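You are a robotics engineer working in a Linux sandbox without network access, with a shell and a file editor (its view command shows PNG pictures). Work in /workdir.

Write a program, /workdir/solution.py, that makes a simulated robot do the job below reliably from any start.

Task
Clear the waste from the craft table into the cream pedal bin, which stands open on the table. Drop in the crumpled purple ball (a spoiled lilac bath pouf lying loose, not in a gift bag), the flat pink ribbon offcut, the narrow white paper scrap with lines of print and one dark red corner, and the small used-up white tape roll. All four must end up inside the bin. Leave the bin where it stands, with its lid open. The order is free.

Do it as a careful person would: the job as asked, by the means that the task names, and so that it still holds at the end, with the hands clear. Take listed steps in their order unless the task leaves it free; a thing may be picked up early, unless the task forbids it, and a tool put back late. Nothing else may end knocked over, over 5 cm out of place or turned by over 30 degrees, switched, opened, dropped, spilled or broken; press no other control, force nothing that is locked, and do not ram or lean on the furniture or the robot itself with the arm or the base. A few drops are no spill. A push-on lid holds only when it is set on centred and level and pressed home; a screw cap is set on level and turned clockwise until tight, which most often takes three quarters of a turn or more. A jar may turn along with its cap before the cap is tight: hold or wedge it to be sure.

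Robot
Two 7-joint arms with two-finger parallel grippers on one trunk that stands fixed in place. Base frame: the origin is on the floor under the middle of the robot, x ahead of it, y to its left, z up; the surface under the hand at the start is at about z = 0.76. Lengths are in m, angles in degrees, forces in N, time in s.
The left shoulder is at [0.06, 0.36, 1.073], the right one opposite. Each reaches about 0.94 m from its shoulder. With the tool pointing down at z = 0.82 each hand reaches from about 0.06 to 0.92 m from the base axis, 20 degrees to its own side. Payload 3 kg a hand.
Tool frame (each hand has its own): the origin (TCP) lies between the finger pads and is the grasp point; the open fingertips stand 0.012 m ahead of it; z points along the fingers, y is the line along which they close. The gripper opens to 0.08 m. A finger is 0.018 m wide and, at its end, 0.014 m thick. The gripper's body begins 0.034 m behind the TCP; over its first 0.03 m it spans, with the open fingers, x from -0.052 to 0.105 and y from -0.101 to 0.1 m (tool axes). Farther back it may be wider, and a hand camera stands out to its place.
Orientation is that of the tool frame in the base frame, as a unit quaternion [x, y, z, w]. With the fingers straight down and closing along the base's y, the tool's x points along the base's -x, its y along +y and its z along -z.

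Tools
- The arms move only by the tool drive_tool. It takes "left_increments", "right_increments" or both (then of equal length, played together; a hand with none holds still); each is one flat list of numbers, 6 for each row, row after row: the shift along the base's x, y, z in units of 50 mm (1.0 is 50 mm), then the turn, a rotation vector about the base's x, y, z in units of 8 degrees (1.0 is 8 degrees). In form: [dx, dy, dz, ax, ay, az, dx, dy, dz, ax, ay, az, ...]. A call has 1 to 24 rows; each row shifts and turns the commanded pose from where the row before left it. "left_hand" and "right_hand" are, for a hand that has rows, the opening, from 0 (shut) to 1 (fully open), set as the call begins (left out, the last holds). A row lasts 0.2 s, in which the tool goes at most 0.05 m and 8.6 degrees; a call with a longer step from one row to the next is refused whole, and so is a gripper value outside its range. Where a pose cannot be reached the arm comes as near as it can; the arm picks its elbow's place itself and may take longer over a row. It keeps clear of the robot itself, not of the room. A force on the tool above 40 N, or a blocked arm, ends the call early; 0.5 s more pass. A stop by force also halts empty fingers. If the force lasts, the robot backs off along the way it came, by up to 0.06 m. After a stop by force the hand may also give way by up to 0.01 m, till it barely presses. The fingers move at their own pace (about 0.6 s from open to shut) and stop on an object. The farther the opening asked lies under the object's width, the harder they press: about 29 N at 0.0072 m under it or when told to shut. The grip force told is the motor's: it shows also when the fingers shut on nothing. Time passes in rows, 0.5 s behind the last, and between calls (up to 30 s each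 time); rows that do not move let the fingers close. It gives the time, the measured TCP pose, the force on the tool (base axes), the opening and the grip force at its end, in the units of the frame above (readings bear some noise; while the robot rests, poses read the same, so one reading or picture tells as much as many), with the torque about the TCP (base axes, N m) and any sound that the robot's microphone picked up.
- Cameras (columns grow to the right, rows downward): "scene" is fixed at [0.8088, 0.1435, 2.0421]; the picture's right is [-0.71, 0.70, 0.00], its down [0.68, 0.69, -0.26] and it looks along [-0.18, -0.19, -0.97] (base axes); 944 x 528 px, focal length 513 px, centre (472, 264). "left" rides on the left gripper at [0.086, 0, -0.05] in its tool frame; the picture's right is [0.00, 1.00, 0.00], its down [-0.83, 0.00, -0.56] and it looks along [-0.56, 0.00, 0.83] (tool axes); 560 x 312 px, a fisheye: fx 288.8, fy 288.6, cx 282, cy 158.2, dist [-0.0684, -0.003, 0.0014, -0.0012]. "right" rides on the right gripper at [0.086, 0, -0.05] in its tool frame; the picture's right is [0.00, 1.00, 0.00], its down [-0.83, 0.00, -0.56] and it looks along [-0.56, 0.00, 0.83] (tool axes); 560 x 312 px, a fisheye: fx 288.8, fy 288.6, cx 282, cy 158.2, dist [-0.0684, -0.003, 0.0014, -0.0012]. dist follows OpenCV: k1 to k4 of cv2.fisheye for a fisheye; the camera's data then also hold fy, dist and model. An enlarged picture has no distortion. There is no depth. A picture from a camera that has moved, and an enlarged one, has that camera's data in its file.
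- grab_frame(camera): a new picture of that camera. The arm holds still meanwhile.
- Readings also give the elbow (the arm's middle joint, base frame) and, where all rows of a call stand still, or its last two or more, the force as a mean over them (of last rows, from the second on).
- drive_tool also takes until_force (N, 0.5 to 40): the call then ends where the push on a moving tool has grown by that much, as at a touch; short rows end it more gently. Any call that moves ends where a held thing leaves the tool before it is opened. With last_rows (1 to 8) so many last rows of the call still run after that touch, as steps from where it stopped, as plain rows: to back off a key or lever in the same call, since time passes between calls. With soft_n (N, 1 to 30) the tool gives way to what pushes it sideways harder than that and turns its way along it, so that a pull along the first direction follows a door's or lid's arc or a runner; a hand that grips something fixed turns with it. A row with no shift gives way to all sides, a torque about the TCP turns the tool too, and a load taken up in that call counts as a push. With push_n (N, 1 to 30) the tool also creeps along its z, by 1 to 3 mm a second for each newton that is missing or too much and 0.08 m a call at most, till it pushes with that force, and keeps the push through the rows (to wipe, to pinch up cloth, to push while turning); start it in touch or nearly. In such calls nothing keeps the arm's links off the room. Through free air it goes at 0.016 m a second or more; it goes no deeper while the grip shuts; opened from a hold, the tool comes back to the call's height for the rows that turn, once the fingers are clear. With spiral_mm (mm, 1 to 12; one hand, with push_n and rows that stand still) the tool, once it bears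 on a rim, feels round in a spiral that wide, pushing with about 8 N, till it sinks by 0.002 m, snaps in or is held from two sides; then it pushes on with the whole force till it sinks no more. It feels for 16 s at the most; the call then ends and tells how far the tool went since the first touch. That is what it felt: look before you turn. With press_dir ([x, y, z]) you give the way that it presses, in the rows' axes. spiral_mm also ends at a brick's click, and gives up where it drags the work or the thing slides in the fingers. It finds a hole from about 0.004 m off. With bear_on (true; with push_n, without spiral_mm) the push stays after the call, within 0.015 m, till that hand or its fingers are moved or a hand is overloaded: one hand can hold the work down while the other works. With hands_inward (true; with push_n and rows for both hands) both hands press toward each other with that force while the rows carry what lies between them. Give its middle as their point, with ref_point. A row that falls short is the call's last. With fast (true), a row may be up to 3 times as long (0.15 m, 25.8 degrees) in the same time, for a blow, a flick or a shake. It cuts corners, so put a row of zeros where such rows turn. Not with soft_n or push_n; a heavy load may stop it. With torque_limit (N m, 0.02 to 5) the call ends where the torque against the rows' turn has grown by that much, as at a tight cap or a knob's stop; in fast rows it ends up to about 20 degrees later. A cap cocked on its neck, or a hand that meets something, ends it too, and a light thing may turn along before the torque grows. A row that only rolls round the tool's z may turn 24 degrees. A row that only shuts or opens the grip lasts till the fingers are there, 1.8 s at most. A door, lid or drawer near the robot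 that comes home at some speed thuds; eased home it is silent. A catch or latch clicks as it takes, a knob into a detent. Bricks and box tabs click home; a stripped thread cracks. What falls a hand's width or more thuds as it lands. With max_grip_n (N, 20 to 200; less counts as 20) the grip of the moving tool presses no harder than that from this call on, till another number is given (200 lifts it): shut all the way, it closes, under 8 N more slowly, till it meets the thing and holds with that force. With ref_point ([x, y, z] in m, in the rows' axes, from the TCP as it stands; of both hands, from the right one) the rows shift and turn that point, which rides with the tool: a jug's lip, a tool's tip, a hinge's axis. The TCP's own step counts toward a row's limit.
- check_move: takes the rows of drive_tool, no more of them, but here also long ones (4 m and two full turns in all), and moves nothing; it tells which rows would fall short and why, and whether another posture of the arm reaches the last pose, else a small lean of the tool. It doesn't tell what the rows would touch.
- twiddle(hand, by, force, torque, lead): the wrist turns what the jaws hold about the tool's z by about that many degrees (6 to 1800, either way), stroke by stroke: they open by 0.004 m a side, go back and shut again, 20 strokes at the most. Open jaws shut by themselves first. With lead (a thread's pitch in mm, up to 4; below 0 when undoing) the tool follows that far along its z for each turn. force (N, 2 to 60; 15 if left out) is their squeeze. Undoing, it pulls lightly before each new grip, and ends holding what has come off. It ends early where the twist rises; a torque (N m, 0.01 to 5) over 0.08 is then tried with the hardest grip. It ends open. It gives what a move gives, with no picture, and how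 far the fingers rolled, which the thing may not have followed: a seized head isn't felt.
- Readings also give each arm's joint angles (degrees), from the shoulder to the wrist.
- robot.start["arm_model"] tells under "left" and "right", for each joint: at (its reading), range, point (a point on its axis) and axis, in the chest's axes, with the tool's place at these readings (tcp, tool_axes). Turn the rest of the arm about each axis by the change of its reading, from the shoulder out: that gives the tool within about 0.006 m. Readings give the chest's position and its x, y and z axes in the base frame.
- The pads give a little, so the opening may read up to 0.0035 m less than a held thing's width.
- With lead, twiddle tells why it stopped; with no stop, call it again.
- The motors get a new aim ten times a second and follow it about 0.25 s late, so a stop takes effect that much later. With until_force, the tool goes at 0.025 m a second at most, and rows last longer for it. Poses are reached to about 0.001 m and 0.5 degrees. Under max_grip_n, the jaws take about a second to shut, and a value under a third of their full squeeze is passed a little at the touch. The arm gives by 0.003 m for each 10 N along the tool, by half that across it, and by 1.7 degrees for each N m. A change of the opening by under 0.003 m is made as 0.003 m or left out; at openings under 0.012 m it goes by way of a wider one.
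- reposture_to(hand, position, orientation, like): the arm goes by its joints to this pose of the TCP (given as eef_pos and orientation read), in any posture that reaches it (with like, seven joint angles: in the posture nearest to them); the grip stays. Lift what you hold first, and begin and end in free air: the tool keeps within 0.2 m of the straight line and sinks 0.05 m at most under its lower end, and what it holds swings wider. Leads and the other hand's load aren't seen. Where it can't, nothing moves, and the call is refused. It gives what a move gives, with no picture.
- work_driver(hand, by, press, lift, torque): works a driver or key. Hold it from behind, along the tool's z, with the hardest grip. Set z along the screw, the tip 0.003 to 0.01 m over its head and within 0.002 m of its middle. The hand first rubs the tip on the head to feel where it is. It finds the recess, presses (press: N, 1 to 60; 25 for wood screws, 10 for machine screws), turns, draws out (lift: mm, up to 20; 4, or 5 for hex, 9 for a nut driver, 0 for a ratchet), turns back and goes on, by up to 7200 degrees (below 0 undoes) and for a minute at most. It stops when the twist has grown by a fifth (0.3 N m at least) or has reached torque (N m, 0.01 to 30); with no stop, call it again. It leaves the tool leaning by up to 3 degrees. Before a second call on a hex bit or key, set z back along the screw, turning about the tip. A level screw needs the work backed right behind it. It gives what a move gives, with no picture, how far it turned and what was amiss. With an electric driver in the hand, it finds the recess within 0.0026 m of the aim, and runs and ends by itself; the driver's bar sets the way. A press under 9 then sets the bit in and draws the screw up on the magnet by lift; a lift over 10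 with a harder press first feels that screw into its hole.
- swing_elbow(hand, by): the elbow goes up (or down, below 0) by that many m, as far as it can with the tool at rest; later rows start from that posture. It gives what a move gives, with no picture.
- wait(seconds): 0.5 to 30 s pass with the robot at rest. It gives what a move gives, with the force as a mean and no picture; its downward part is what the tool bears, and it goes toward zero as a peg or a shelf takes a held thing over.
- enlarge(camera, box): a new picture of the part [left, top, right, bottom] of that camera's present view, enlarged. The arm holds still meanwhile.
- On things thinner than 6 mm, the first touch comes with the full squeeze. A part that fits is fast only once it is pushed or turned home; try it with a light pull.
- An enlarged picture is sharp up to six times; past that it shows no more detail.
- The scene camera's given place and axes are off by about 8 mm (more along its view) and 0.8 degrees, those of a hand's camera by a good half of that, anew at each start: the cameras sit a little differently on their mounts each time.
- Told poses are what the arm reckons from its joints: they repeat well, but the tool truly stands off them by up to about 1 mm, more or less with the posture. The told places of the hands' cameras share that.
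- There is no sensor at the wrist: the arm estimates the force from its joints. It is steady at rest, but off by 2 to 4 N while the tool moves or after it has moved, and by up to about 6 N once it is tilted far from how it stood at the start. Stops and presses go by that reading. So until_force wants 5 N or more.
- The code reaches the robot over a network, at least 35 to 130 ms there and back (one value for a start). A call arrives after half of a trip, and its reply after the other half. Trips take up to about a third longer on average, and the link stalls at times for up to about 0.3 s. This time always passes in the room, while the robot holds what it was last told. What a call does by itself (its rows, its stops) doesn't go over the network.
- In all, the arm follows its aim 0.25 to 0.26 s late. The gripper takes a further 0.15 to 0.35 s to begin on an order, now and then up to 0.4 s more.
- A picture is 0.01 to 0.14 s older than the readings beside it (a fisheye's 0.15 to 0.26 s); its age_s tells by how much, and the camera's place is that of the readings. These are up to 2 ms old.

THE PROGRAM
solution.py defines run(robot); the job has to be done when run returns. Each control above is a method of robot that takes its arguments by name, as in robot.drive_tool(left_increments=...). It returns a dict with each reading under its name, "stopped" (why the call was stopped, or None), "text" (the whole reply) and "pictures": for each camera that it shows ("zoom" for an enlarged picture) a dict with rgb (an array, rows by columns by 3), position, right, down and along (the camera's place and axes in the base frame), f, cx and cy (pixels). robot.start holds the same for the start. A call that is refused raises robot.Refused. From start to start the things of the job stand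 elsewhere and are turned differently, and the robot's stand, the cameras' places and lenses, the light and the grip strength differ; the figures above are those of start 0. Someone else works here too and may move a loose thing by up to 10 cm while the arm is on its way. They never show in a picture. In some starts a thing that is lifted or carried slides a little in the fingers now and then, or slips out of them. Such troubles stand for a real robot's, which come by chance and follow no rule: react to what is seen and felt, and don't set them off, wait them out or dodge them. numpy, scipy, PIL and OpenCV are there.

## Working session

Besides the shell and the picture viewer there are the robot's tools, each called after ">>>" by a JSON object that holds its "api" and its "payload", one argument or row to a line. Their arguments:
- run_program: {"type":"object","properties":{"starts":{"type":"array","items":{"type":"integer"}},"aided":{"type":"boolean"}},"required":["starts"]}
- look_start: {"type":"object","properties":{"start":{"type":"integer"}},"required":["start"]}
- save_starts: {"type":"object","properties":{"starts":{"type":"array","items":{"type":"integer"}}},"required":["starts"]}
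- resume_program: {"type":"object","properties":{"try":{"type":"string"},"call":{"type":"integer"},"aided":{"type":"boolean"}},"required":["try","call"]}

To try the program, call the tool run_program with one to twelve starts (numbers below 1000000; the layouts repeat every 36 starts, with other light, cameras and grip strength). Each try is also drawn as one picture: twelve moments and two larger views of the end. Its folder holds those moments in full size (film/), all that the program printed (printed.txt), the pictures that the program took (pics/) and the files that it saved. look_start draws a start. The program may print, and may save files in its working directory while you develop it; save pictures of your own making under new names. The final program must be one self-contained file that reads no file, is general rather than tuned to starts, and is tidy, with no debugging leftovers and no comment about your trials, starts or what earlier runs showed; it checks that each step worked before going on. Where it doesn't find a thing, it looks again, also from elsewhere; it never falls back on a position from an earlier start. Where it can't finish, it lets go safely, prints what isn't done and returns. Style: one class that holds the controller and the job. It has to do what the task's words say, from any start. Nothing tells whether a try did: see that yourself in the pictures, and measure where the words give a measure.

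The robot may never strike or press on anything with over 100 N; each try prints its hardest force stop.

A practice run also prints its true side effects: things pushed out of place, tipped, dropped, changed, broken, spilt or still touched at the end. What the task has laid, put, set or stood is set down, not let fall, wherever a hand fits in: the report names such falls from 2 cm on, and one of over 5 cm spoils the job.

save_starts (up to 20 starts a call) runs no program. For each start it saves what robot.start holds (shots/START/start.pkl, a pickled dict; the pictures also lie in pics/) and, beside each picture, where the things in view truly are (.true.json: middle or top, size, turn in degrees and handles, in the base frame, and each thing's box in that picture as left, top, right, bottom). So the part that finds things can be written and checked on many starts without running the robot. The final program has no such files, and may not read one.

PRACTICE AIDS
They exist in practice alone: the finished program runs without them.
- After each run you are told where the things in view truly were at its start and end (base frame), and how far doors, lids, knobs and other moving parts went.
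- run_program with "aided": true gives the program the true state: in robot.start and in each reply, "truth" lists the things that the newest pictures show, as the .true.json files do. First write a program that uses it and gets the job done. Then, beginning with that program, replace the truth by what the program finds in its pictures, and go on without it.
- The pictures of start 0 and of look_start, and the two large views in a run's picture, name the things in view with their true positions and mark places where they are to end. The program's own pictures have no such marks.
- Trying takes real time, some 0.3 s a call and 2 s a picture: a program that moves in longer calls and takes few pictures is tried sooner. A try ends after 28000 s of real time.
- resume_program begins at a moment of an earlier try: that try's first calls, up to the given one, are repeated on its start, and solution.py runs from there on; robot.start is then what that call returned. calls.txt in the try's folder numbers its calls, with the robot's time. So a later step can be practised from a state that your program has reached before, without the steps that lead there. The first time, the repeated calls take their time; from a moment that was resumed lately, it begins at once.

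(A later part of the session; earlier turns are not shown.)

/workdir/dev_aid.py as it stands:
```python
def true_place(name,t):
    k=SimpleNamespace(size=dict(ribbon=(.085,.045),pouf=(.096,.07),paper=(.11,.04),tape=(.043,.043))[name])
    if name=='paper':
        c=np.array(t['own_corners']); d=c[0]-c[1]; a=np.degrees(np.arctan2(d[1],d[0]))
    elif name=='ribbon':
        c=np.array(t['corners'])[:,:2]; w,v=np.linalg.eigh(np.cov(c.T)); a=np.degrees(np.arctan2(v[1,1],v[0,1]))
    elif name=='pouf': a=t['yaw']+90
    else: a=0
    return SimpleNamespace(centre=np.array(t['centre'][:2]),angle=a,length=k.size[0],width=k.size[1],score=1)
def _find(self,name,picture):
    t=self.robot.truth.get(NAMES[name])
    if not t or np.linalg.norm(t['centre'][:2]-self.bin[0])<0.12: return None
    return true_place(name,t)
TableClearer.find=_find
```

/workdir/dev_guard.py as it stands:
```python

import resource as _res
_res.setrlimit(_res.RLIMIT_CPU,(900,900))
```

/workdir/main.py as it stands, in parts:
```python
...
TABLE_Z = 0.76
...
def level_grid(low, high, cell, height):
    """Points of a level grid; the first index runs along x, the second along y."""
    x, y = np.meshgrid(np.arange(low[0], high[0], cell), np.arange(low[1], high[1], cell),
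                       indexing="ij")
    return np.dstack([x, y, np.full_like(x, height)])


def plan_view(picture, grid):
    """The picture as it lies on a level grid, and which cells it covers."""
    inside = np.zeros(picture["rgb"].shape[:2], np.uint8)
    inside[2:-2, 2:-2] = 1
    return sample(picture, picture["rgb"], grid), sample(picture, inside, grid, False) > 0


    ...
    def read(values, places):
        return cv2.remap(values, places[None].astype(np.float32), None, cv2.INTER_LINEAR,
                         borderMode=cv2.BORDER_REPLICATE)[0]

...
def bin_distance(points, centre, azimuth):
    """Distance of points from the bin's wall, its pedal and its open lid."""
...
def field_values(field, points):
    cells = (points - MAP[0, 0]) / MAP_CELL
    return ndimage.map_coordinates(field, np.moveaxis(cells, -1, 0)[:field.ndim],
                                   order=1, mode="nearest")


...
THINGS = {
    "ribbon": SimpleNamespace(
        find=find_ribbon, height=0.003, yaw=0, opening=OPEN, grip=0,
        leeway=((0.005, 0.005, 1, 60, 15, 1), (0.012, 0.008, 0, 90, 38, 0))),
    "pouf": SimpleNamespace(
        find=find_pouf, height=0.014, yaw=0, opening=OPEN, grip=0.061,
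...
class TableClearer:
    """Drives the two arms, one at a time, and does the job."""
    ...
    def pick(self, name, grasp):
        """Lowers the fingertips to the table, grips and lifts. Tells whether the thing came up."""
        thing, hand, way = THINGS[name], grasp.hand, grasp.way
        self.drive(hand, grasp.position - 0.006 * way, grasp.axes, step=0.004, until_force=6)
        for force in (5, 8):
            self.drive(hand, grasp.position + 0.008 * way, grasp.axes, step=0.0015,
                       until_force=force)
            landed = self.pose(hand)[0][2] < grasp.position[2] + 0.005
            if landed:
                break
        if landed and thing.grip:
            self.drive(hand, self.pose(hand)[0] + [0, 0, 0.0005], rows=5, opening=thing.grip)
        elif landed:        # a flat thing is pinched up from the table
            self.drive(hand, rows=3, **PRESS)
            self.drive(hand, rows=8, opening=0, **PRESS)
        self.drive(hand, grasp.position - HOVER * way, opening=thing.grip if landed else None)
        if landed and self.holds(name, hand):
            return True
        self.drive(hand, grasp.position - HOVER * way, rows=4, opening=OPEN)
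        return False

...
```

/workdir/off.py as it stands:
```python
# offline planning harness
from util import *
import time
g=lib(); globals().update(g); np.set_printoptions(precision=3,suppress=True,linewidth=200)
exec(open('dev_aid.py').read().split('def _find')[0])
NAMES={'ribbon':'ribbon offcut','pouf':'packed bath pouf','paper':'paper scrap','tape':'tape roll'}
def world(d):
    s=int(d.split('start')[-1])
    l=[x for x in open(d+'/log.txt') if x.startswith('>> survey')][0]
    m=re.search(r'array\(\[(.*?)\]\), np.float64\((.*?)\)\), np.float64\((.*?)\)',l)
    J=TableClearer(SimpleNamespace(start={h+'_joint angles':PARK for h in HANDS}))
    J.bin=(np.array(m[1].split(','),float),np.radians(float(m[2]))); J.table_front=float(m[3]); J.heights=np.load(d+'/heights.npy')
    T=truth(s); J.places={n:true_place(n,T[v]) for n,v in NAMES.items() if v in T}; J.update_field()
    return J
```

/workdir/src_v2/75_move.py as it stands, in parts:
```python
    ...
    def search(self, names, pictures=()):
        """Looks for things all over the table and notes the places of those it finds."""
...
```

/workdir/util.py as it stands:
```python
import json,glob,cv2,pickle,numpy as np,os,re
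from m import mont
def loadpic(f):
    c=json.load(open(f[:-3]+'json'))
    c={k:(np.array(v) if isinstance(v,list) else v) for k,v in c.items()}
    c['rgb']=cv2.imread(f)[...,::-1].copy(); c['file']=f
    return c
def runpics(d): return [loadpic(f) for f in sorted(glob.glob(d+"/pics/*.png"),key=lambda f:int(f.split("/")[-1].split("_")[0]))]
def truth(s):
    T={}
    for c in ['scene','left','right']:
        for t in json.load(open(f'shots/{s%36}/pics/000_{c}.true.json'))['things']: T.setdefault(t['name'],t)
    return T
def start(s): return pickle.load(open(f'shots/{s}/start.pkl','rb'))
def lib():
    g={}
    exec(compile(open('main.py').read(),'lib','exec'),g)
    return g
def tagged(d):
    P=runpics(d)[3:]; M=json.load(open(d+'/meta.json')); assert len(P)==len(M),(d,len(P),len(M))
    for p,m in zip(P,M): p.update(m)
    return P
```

View /workdir/runs/022_start77/film.png

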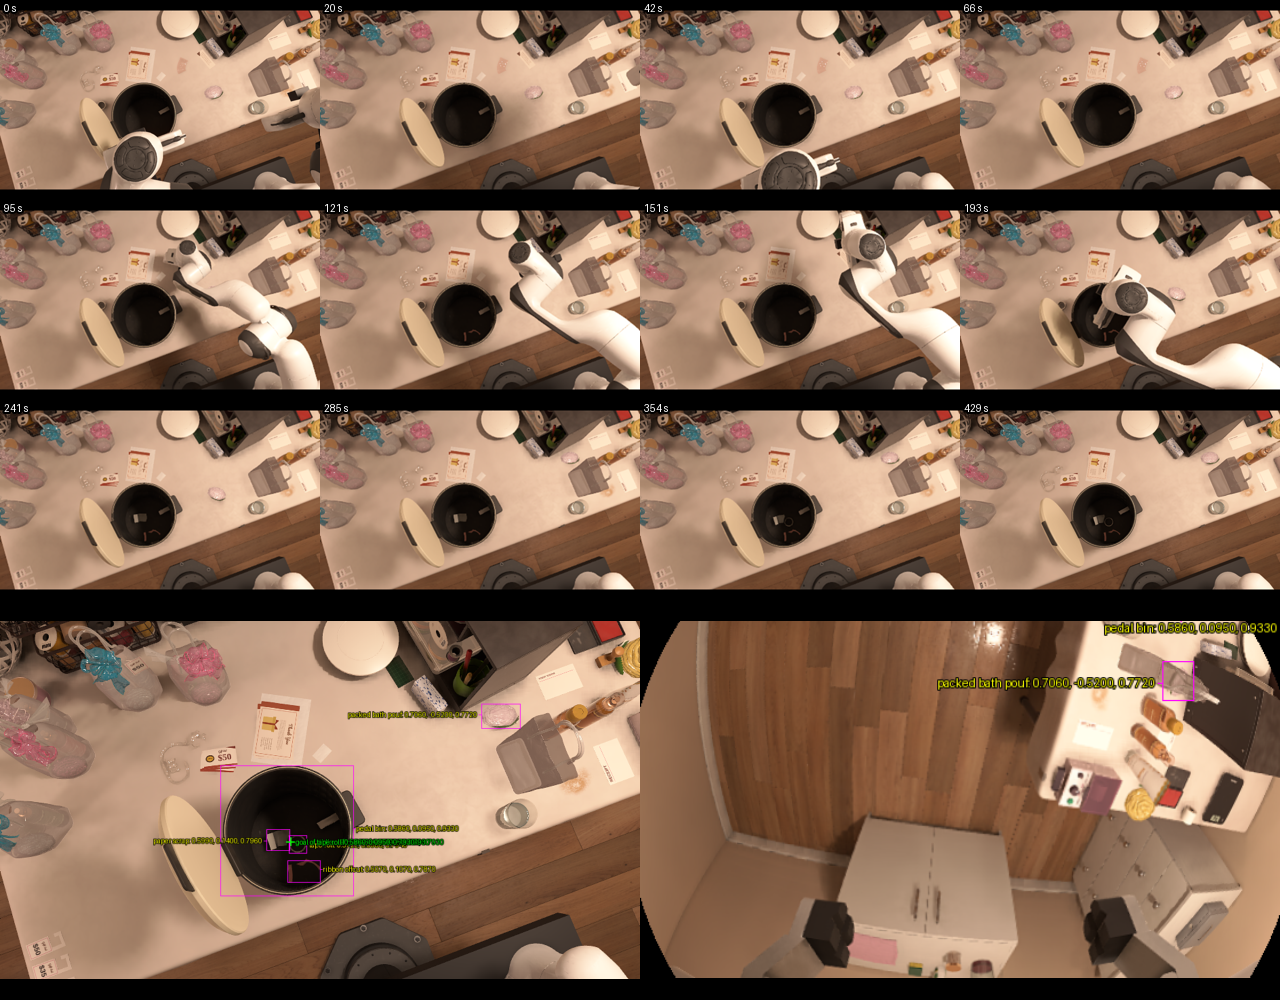

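```bash
cd /workdir; cat > t38.py <<'E'
from off import *
import dev_guard
d='runs/022_start77'; c=np.array([.708,-.516]); a=74
J=world(d); F=sorted(glob.glob(d+'/pics/*.png'),key=lambda f:int(f.split('/')[-1].split('_')[0]))
p=loadpic(F[-1])
G=level_grid(c-.3,c+.3-1e-6,.00125,TABLE_Z); rgb,_=plan_view(p,G)
h=field_values(J.heights,G); hm=cv2.applyColorMap((h/.36*255).astype(np.uint8),cv2.COLORMAP_TURBO); hm[bin_distance(G+[0,0,.03],*J.bin)<0.003]=255
cv2.ellipse(hm,(240,240),(38,28),90-a,0,360,(255,255,255),1)
cv2.imwrite('v/a.png',np.hstack([rgb[...,::-1],hm]))
E
python t38.py; grep -B3 -A3 "passed its limit" runs/022_start7[469]/log.txt | cut -c1-260
```

```text
runs/022_start74/log.txt-68 drive r t87.7 [ 0.64  -0.217  0.78 ] q [  1  36  12 115 -16  30  62] dq  F [0.2 1.1 0.1] gap 0.0799 room 0.061 {'until_force': 6}  
runs/022_start74/log.txt-69 drive r t90.1 [ 0.64  -0.217  0.772] q [  1  37  12 115 -16  29  63] dq  F [-0.1  1.  -1. ] gap 0.0799 room 0.053 {'until_force': 5} stopped in row 9 (right hand): the force on the tool changed by as much as was asked; the commanded
runs/022_start74/log.txt-70 drive r t91.2 [ 0.64  -0.217  0.772] q [  1  37  12 115 -16  29  62] dq  F [-0.8  2.   5.3] gap 0.0799 room 0.053 {'push_n': 5}  
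runs/022_start74/log.txt:71 drive r t92.3 [ 0.639 -0.218  0.772] q [  1  37  12 115 -16  29  62] dq  F [-0.8  1.4 -0.6] gap 0.0629 room 0.054 {'push_n': 5, 'right_hand': 0.0} stopped in row 1 (right hand): the force on the tool passed its limit at 40 N (the re
runs/022_start74/log.txt-72 drive r t94.0 [ 0.64  -0.217  0.859] q [ -1  27  15 117 -11  37  59] dq  F [ 0.4  1.1 -0.9] gap 0.0 room 0.062 {'right_hand': 0.0}  
runs/022_start74/log.txt-73 drive r t96.0 [ 0.64  -0.216  0.86 ] q [ -1  26  15 117 -11  37  59] dq  F [ 0.5  1.  -1.6] gap 0.0799 room 0.061 {'right_hand': 1.0}  
runs/022_start74/log.txt->> pick ('ribbon', False)
--
runs/022_start74/log.txt-163 drive r t249.6 [ 0.637 -0.223  0.779] q [  2  36  11 116 -12  30  60] dq  F [0.6 1.3 0. ] gap 0.0799 room 0.060 {'until_force': 6}  
runs/022_start74/log.txt-164 drive r t251.9 [ 0.637 -0.222  0.772] q [  2  37  11 116 -13  29  60] dq  F [0.6 0.8 0. ] gap 0.0799 room 0.054 {'until_force': 5} stopped in row 8 (right hand): the force on the tool changed by as much as was asked; the commanded 
runs/022_start74/log.txt-165 drive r t253.1 [ 0.638 -0.222  0.772] q [  2  37  11 115 -13  29  60] dq  F [0.  2.  5.7] gap 0.0799 room 0.053 {'push_n': 5}  
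runs/022_start74/log.txt:166 drive r t254.7 [ 0.637 -0.224  0.772] q [  2  37  11 116 -13  29  60] dq  F [ 2.2  2.4 -0.3] gap 0.0154 room 0.052 {'push_n': 5, 'right_hand': 0.0} stopped in row 1 (right hand): the force on the tool passed its limit at 40 N (the 
runs/022_start74/log.txt-167 drive r t256.2 [ 0.637 -0.223  0.859] q [  0  26  13 118  -9  38  57] dq  F [ 0.7  1.9 -1.6] gap 0.0016 room 0.065 {'right_hand': 0.0}  
runs/022_start74/log.txt->> pick ('ribbon', True)
runs/022_start74/log.txt-168 repos r t257.4 [ 0.652 -0.172  1.024] q [  2  15  16 107  -3  57  58] dq [0 0 0 0 0 0 0] F [-0.6  0.5 -0.5] gap 0.0016 room 0.059   
--
runs/022_start76/log.txt-69 drive r t92.8 [ 0.789 -0.368  0.779] q [ -32   68   47   74  -50   60 -114] dq  F [1.1 0.  0.2] gap 0.0799 room 0.033 {'until_force': 6}  
runs/022_start76/log.txt-70 drive r t95.1 [ 0.789 -0.368  0.772] q [ -32   69   46   74  -50   60 -114] dq  F [0.4 0.1 1. ] gap 0.0799 room 0.033 {'until_force': 5} stopped in row 8 (right hand): the force on the tool changed by as much as was asked; the comma
runs/022_start76/log.txt-71 drive r t96.3 [ 0.789 -0.368  0.772] q [ -32   69   46   74  -50   60 -114] dq  F [-1.5  0.1  5. ] gap 0.0799 room 0.033 {'push_n': 5}  
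runs/022_start76/log.txt:72 drive r t98.0 [ 0.789 -0.368  0.772] q [ -32   68   46   74  -50   60 -114] dq  F [1.  0.8 0.6] gap 0.0106 room 0.032 {'push_n': 5, 'right_hand': 0.0} stopped in row 1 (right hand): the force on the tool passed its limit at 40 N (th
runs/022_start76/log.txt-73 drive r t99.5 [ 0.791 -0.369  0.859] q [ -34   60   49   76  -45   65 -115] dq  F [-0.5  0.2 -0.9] gap 0.0019 room 0.030 {'right_hand': 0.0}  
runs/022_start76/log.txt->> pick ('ribbon', True)
runs/022_start76/log.txt-74 repos r t101.3 [ 0.806 -0.345  0.961] q [ -34   55   55   72  -40   70 -122] dq [ 1 -1 -1  0  1  0  0] F [ 0.  -0.7  0.6] gap 0.0019 room 0.031   
--
runs/022_start79/log.txt-66 drive r t93.3 [ 0.692 -0.167  0.78 ] q [ 15  43   2 100  -2  36  50] dq  F [ 1.1 -0.6  0.8] gap 0.0799 room 0.061 {'until_force': 6}  
runs/022_start79/log.txt-67 drive r t95.7 [ 0.692 -0.167  0.772] q [ 16  44   2 100  -2  36  50] dq  F [ 0.7 -0.7  0.7] gap 0.0799 room 0.053 {'until_force': 5} stopped in row 9 (right hand): the force on the tool changed by as much as was asked; the commanded
runs/022_start79/log.txt-68 drive r t96.9 [ 0.692 -0.167  0.772] q [16 44  2 99 -2 36 50] dq  F [0.9 0.2 5.1] gap 0.0799 room 0.053 {'push_n': 5}  
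runs/022_start79/log.txt:69 drive r t98.9 [ 0.691 -0.168  0.772] q [ 16  44   2 100  -2  36  50] dq  F [ 0.1 -1.1  2.8] gap 0.002 room 0.052 {'push_n': 5, 'right_hand': 0.0} stopped in row 1 (right hand): the force on the tool passed its limit at 40 N (the rea
runs/022_start79/log.txt-70 drive r t100.5 [ 0.691 -0.167  0.858] q [ 16  34   2 102  -1  44  50] dq  F [ 1.3 -0.4  0.5] gap 0.002 room 0.048 {'right_hand': 0.0}  
runs/022_start79/log.txt->> pick ('ribbon', True)
runs/022_start79/log.txt-71 repos r t102.0 [ 0.751 -0.176  1.005] q [19 33 -5 82  0 65 52] dq [0 0 0 0 0 0 0] F [ 0.8 -0.4 -0.1] gap 0.002 room 0.041   
```

View /workdir/v/a.png

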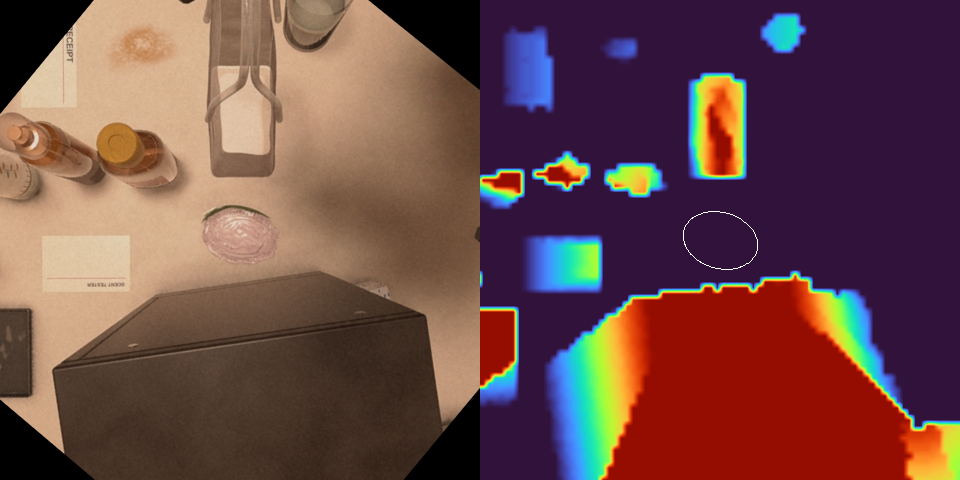

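```bash
cd /workdir; grep -h "passed its limit" runs/*/calls.txt | head -3 | cut -c1-500; echo; grep -c "passed its limit" runs/*/log.txt | grep -v ":0"; echo; cat > t39.py <<'E'
import glob,re
rows=[]
for f in sorted(glob.glob('runs/0[12]*/log.txt')):
    L=open(f).read().split('\n')
    for i,l in enumerate(L):
        if l.startswith('>> pick (') and ('ribbon' in l or 'paper' in l):
            name='ribbon' if 'ribbon' in l else 'paper'
            c=[x for x in L[i-5:i] if "'push_n'" in x and "_hand'" in x]
            if not c: continue
            c=c[-1]
            j=max(k for k in range(i) if L[k].startswith('>> look_down'))
            hand='right' if ' r t' in c else 'left'
            pp=[x for x in L[j:i] if x.startswith(">> plan_pose ('%s'"%hand)]
            tilt=re.search(r'tilt (\d+)',pp[0])[1] if pp else '?'
            rows.append((name,f[5:-8],'STOP' if 'passed' in c else 'ok','True' in l,tilt,re.search(r'gap (\S+)',c)[1],re.search(r'F (\[.*?\])',c)[1]))
for n in('ribbon','paper'):
    R=[r for r in rows if r[0]==n]; print(n,len(R),sum(r[2]=='STOP' for r in R),sum(not r[3] for r in R))
for r in rows:
    if r[2]=='STOP' or not r[3]: print(r)
import collections
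print(collections.Counter((r[4],r[2]) for r in rows if r[0]=='ribbon'))
E
python t39.py; sed -n 1,60p dev_log.py
```

```text
runs/013_start17/log.txt:1
runs/017_start43/log.txt:1
runs/017_start44/log.txt:1
runs/019_start51/log.txt:1
runs/020_start14/log.txt:1
runs/020_start19/log.txt:1
runs/021_start68/log.txt:1
runs/022_start74/log.txt:2
runs/022_start76/log.txt:1
runs/022_start79/log.txt:1


# ======================= development only
import time as _time, resource as _res
_res.setrlimit(_res.RLIMIT_CPU,(1200,1200))
np.set_printoptions(precision=3,suppress=True,linewidth=200)
_LOG=open('log.txt','w')
def L(*a): print(*a,file=_LOG,flush=True)
NAMES={'ribbon':'ribbon offcut','pouf':'packed bath pouf','paper':'paper scrap','tape':'tape roll'}
META=[]
class Spy:
    def __init__(s,r):
        s.r=r; s.start=r.start; s.Refused=r.Refused; s.truth={}; s.job=None; s.n=0; s.note(r.start)
    def note(s,r):
        for t in r.get('truth') or []: s.truth[t['name']]=t
    def __getattr__(s,k):
        f=getattr(s.r,k)
        def g(**a):
            s.n+=1
            try: r=f(**a)
            except s.Refused as e:
                L(s.n,k,'REFUSED',e); raise
            s.note(r)
            if k in('drive_tool','reposture_to','swing_elbow'):
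                h=a.get('hand') or ('left' if 'left_increments' in a else 'right'); q=np.array(r[h+'_joint angles'])
                ex={x:y for x,y in a.items() if x in('until_force','push_n','left_hand','right_hand')}
                room=s.job.rooms(h,q[None]).min() if s.job.field is not None else 9
                snd=[l for l in r['text'].split('\n') if 'heard' in l]
                L(s.n,k[:5],h[0],'t%.1f'%r['t'],np.array(r[h+'_eef_pos']),'q',np.round(q).astype(int),'dq',np.round(q-a['like']).astype(int) if 'like' in a else '','F',np.round(r[h+'_contact_force'],1),'gap',r[h+'_finger_gap'],'room %.3f'%room,ex or '',r['stopped'] or '',snd or '')
            else:
                import sys
                fr=sys._getframe(2); who=fr.f_code.co_name if fr.f_code.co_name[0]!='<' else fr.f_back.f_code.co_name
                L(s.n,k,a,who)
                if r.get('pictures'): META.append(dict(who=who,name=fr.f_locals.get('name'),camera=a['camera'],zoom=k=='enlarge',truth=r.get('truth'),tool={h:[s.job.readings[h+'_eef_pos'],s.job.readings[h+'_orientation'],s.job.readings[h+'_finger_gap']] for h in HANDS}))
            return r
        return g
def _wrap(name,fmt):
    f=getattr(TableClearer,name)
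    def g(self,*a,**k):
        r=f(self,*a,**k); L('>>',name,fmt(self,a,r)); return r
    setattr(TableClearer,name,g)
_wrap('plan_pose',lambda s,a,r: r and (r.hand,'cost %.1f tilt %.0f'%(r.cost,np.degrees(np.arccos(-r.axes[2,2]))),r.position,np.round(r.joints)))
_wrap('plan_slide',lambda s,a,r: r and (a[0],r.hand,round(r.cost,1),r.shift))
_wrap('plan_route',lambda s,a,r: r is not None and (a[0],len(r.stops),round(r.cost,1)))
_wrap('pick',lambda s,a,r:(a[0],r)); _wrap('drop',lambda s,a,r:(a[0],r)); _wrap('approach',lambda s,a,r:(a[0],bool(r))); _wrap('clear',lambda s,a,r:(a[0],r)); _wrap('still_on_table',lambda s,a,r:r); _wrap('find',lambda s,a,r:(a[0],len(a[1]),[(p.centre,round(float(p.angle)),round(p.score,2)) for p in r[:4]])); _wrap('look_down',lambda s,a,r:(a[0],a[1],bool(r))); _wrap('slight_shift',lambda s,a,r:(a[0],r))
_wrap('survey',lambda s,a,r:(s.bin and (s.bin[0],np.degrees(s.bin[1])),s.table_front,s.last_seen,s.shifts))
def run(robot):
    spy=Spy(robot); J=TableClearer(spy); spy.job=J
    try: J.run()
    finally:
        np.save('heights.npy',J.heights); import json; json.dump(META,open('meta.json','w')); L('cpu',_time.process_time())Traceback (most recent call last):
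  File "/workdir/t39.py", line 11, in <module>
    j=max(k for k in range(i) if L[k].startswith('>> look_down'))
ValueError: max() iterable argument is empty
```

```bash
cd /workdir; sed -i "s/j=max(k for k in range(i) if L\[k\].startswith('>> look_down'))/j=max([k for k in range(i) if L[k].startswith('>> look_down')]+[0])/" t39.py; python t39.py; grep -h "passed its limit" runs/*/log.txt | sed 's/.*gap/gap/' | cut -c1-400
```

```text
gap 0.0798 room -0.029  stopped (left hand): the force on the tool passed its limit at 89 N (the readings are from after the stop); the commanded pose is now the measured one 
gap 0.08 room 0.053 {'until_force': 5} stopped in row 16 (right hand): the force on the tool passed its limit at 40 N (the readings are from after the stop); the commanded pose is now the measured one 
gap 0.0017 room 0.048 {'push_n': 5, 'right_hand': 0.0} stopped in row 1 (right hand): the force on the tool passed its limit at 40 N (the readings are from after the stop); the commanded pose is now the measured one 
gap 0.0022 room 0.047 {'push_n': 5, 'right_hand': 0.0} stopped in row 1 (right hand): the force on the tool passed its limit at 44 N (the readings are from after the stop); the commanded pose is now the measured one 
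gap 0.0101 room 0.045 {'push_n': 6} stopped in row 10 (right hand): the force on the tool passed its limit at 40 N (the readings are from after the stop); the commanded pose is now the measured one 
gap 0.0 room 0.054 {'push_n': 6} stopped in row 14 (left hand): the force on the tool passed its limit at 40 N (the readings are from after the stop); the commanded pose is now the measured one 
gap 0.0098 room 0.046 {'push_n': 5, 'right_hand': 0.0} stopped in row 1 (right hand): the force on the tool passed its limit at 40 N (the readings are from after the stop); the commanded pose is now the measured one 
gap 0.0629 room 0.054 {'push_n': 5, 'right_hand': 0.0} stopped in row 1 (right hand): the force on the tool passed its limit at 40 N (the readings are from after the stop); the commanded pose is now the measured one 
gap 0.0154 room 0.052 {'push_n': 5, 'right_hand': 0.0} stopped in row 1 (right hand): the force on the tool passed its limit at 40 N (the readings are from after the stop); the commanded pose is now the measured one 
gap 0.0106 room 0.032 {'push_n': 5, 'right_hand': 0.0} stopped in row 1 (right hand): the force on the tool passed its limit at 40 N (the readings are from after the stop); the commanded pose is now the measured one 
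gap 0.002 room 0.052 {'push_n': 5, 'right_hand': 0.0} stopped in row 1 (right hand): the force on the tool passed its limit at 40 N (the readings are from after the stop); the commanded pose is now the measured one Traceback (most recent call last):
  File "/workdir/t39.py", line 14, in <module>
    tilt=re.search(r'tilt (\d+)',pp[0])[1] if pp else '?'
         ~~~~~~~~~~~~~~~~~~~~~~~~~~~~~~^^^
TypeError: 'NoneType' object is not subscriptable
```

```bash
cd /workdir; sed -i "s/tilt=re.search(r'tilt (\\\\d+)',pp\[0\])\[1\] if pp else '?'/m=pp and re.search(r'tilt (\\\\d+)',pp[0]); tilt=m[1] if m else '?'/" t39.py; python t39.py; grep -B4 -A2 "passed its limit" runs/017_start43/log.txt | cut -c1-230
```

```text
ribbon 80 7 1
paper 71 0 1
('ribbon', '017_start44', 'STOP', True, '?', '0.0017', '[0.9 0.4 0.8]')
('paper', '018_start19', 'ok', False, '?', '0.0', '[ 0.2 -1.8  5.1]')
('ribbon', '019_start51', 'STOP', True, '?', '0.0022', '[0.2 0.3 1.3]')
('ribbon', '021_start68', 'STOP', True, '0', '0.0098', '[2.5 2.  1.3]')
('ribbon', '022_start74', 'STOP', False, '0', '0.0629', '[-0.8  1.4 -0.6]')
('ribbon', '022_start74', 'STOP', True, '0', '0.0154', '[ 2.2  2.4 -0.3]')
('ribbon', '022_start76', 'STOP', True, '2', '0.0106', '[1.  0.8 0.6]')
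('ribbon', '022_start79', 'STOP', True, '0', '0.002', '[ 0.1 -1.1  2.8]')
Counter({('?', 'ok'): 53, ('2', 'ok'): 4, ('0', 'STOP'): 4, ('1', 'ok'): 3, ('?', 'STOP'): 2, ('4', 'ok'): 2, ('6', 'ok'): 2, ('0', 'ok'): 2, ('5', 'ok'): 1, ('3', 'ok'): 1, ('23', 'ok'): 1, ('13', 'ok'): 1, ('10', 'ok'): 1, ('8', 'ok'): 1, ('2', 'STOP'): 1, ('36', 'ok'): 1})
202 grab_frame {'camera': 'right'} slight_shift
>> find ('pouf', 1, [(array([ 0.507, -0.281]), 74, 1.0), (array([ 0.506, -0.281]), 81, 0.99)])
>> slight_shift ('pouf', array([-0.001,  0.003]))
>> approach ('pouf', True)
203 drive r t372.5 [ 0.508 -0.284  0.773] q [ -8  23  13 143 -25  16 -43] dq  F [-0.9 -0.4 -1.5] gap 0.08 room 0.053 {'until_force': 5} stopped in row 16 (right hand): the force on the tool passed its limit at 40 N (the readings a
204 drive r t374.4 [ 0.508 -0.284  0.773] q [ -8  23  13 143 -25  16 -43] dq  F [-0.7 -0.4 -1.9] gap 0.0673 room 0.053 {'right_hand': 0.7625}  
205 drive r t375.6 [ 0.508 -0.282  0.845] q [-14  11  22 145 -13  25 -52] dq  F [ 0.2 -0.2 -2.1] gap 0.0598 room 0.072  stopped in row 5 (right hand): the held thing left the tool; the commanded pose is now the measured one 
```

```bash
cd /workdir; python - <<'E'
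from off import *
for s in (0,1,2,5):
    T=truth(s); print(T['ribbon offcut'], T['paper scrap'])
E
sed -n 60,76p runs/022_start74/calls.txt | cut -c1-200; cat probe2.py | head -40; cat dev_guard.py
```

```text
{'name': 'ribbon offcut', 'centre': [0.84, -0.217, 0.762], 'corners': [[0.889, -0.226, 0.77], [0.807, -0.185, 0.766], [0.812, -0.229, 0.764], [0.857, -0.257, 0.769]], 'top_z': 0.77, 'box': [351, 295, 386, 315]} {'name': 'paper scrap', 'centre': [0.833, -0.352, 0.761], 'corners': [[0.891, -0.354, 0.76], [0.879, -0.316, 0.76], [0.774, -0.35, 0.76], [0.786, -0.388, 0.76]], 'top_z': 0.761, 'own_corners': [[0.879, -0.316, 0.76], [0.774, -0.35, 0.76], [0.786, -0.388, 0.76], [0.891, -0.354, 0.76]], 'lies_open': 1.0, 'box': [319, 244, 353, 287]}
{'name': 'ribbon offcut', 'centre': [0.64, 0.083, 0.762], 'corners': [[0.689, 0.074, 0.77], [0.607, 0.115, 0.766], [0.612, 0.071, 0.764], [0.657, 0.043, 0.769]], 'top_z': 0.77, 'box': [345, 462, 381, 504]} {'name': 'paper scrap', 'centre': [0.633, -0.052, 0.761], 'corners': [[0.691, -0.054, 0.76], [0.679, -0.016, 0.76], [0.574, -0.05, 0.76], [0.586, -0.088, 0.76]], 'top_z': 0.761, 'own_corners': [[0.679, -0.016, 0.76], [0.574, -0.05, 0.76], [0.586, -0.088, 0.76], [0.691, -0.054, 0.76]], 'lies_open': 1.0, 'box': [283, 441, 311, 502]}
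{'name': 'ribbon offcut', 'centre': [0.64, -0.217, 0.762], 'corners': [[0.689, -0.226, 0.77], [0.607, -0.185, 0.766], [0.612, -0.229, 0.764], [0.657, -0.257, 0.769]], 'top_z': 0.77, 'box': [576, 200, 612, 237]} {'name': 'paper scrap', 'centre': [0.633, -0.352, 0.761], 'corners': [[0.691, -0.354, 0.76], [0.679, -0.316, 0.76], [0.574, -0.35, 0.76], [0.586, -0.388, 0.76]], 'top_z': 0.761, 'own_corners': [[0.679, -0.316, 0.76], [0.574, -0.35, 0.76], [0.586, -0.388, 0.76], [0.691, -0.354, 0.76]], 'lies_open': 1.0, 'box': [645, 201, 686, 257]}
{'name': 'ribbon offcut', 'centre': [0.79, -0.167, 0.762], 'corners': [[0.839, -0.176, 0.77], [0.757, -0.135, 0.766], [0.762, -0.179, 0.764], [0.807, -0.207, 0.769]], 'top_z': 0.77, 'box': [331, 196, 374, 227]} {'name': 'paper scrap', 'centre': [0.783, -0.302, 0.761], 'corners': [[0.841, -0.304, 0.76], [0.829, -0.266, 0.76], [0.724, -0.3, 0.76], [0.736, -0.338, 0.76]], 'top_z': 0.761, 'own_corners': [[0.829, -0.266, 0.76], [0.724, -0.3, 0.76], [0.736, -0.338, 0.76], [0.841, -0.304, 0.76]], 'lies_open': 1.0, 'box': [321, 129, 381, 169]}
60 71.2 s enlarge
61 79.9 s reposture_to
62 81.2 s reposture_to
63 82.5 s reposture_to
64 82.6 s grab_frame
65 83.5 s drive_tool
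66 85.1 s drive_tool
67 85.2 s grab_frame
68 87.7 s drive_tool
69 90.1 s drive_tool
70 91.2 s drive_tool
71 92.3 s drive_tool
72 94.0 s drive_tool
73 96.0 s drive_tool
74 98.9 s reposture_to
75 100.2 s reposture_to
76 101.5 s reposture_to

import json
def run(robot):
    J=TableClearer(robot); out=[]; H='right'; B=(np.array([0.386,0.286]),np.radians(329))
    for hand in HANDS:
        p=J.pose(hand)[0]; J.drive(hand,np.r_[p[:2],1.43],step=0.04)
    for hand in HANDS: J.reposture(hand,PARK)
    def go(hand,q):
        p,a=tool_pose(hand,q); q0=J.joints(hand); t0=J.readings['t']
        try: J.readings=robot.reposture_to(hand=hand,position=p[0].tolist(),like=list(map(float,q)),orientation=Rotation.from_matrix(a[0]).as_quat().tolist()); r=J.joints(hand).tolist()
        except robot.Refused as e: r=None
        out.append((hand,q0.tolist(),list(map(float,q)),r,J.readings['t']-t0)); return r
    rng=np.random.default_rng(0)
    lo=np.array([-80,-38,-60,35,-70,35,-185.]); hi=np.array([70,50,60,135,70,140,100.])
    def ok(q):
        c=sphere_centres(H,q); p,a=tool_pose(H,q)
        return ((c[:,FOREARM:,2]-RADII[FOREARM:]).min(1)>1.14)&(a[:,2,2]<-0.55)&((trunk_distance(H,c)-RADII)[:,FOREARM:].min(1)>0.03)&((bin_distance(c,*B)-RADII).min(1)>0.1)
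    pool=rng.uniform(lo,hi,(20000,7)); pool=pool[ok(pool)]
    for n in range(420):
        q0=J.joints(H); s=[15,25,40,70][n%4]
        for k in range(30):
            d=pool[rng.integers(len(pool))]-q0; q=q0+d*min(1,s/np.abs(d).max())
            if ok(np.linspace(q0,q,8)[1:]).all(): break
        else: q=q0+(PARK-q0)*min(1,25/np.abs(PARK-q0).max())
        go(H,q)
    json.dump(out,open('legs.json','w'))

import resource as _res
_res.setrlimit(_res.RLIMIT_CPU,(900,900))
```

```bash
cd /workdir; cp main.py src_v5_main.py; python - <<'E'
s=open('main.py').read()
s=s.replace("        if landed and thing.grip:\n","        if landed and name != 'paper':\n")
s+=open('dev_log.py').read()+'''

for _n in ('pouf','paper','tape'): del THINGS[_n]
TableClearer.still_on_table=lambda s:[]
'''
open('solution.py','w').write(s)
E
diff main.py solution.py | head -8
```

```text
1152c1152
<         if landed and thing.grip:
---
>         if landed and name != 'paper':
1223a1224,1277
> 
> # ======================= development only
> import time as _time, resource as _res
```

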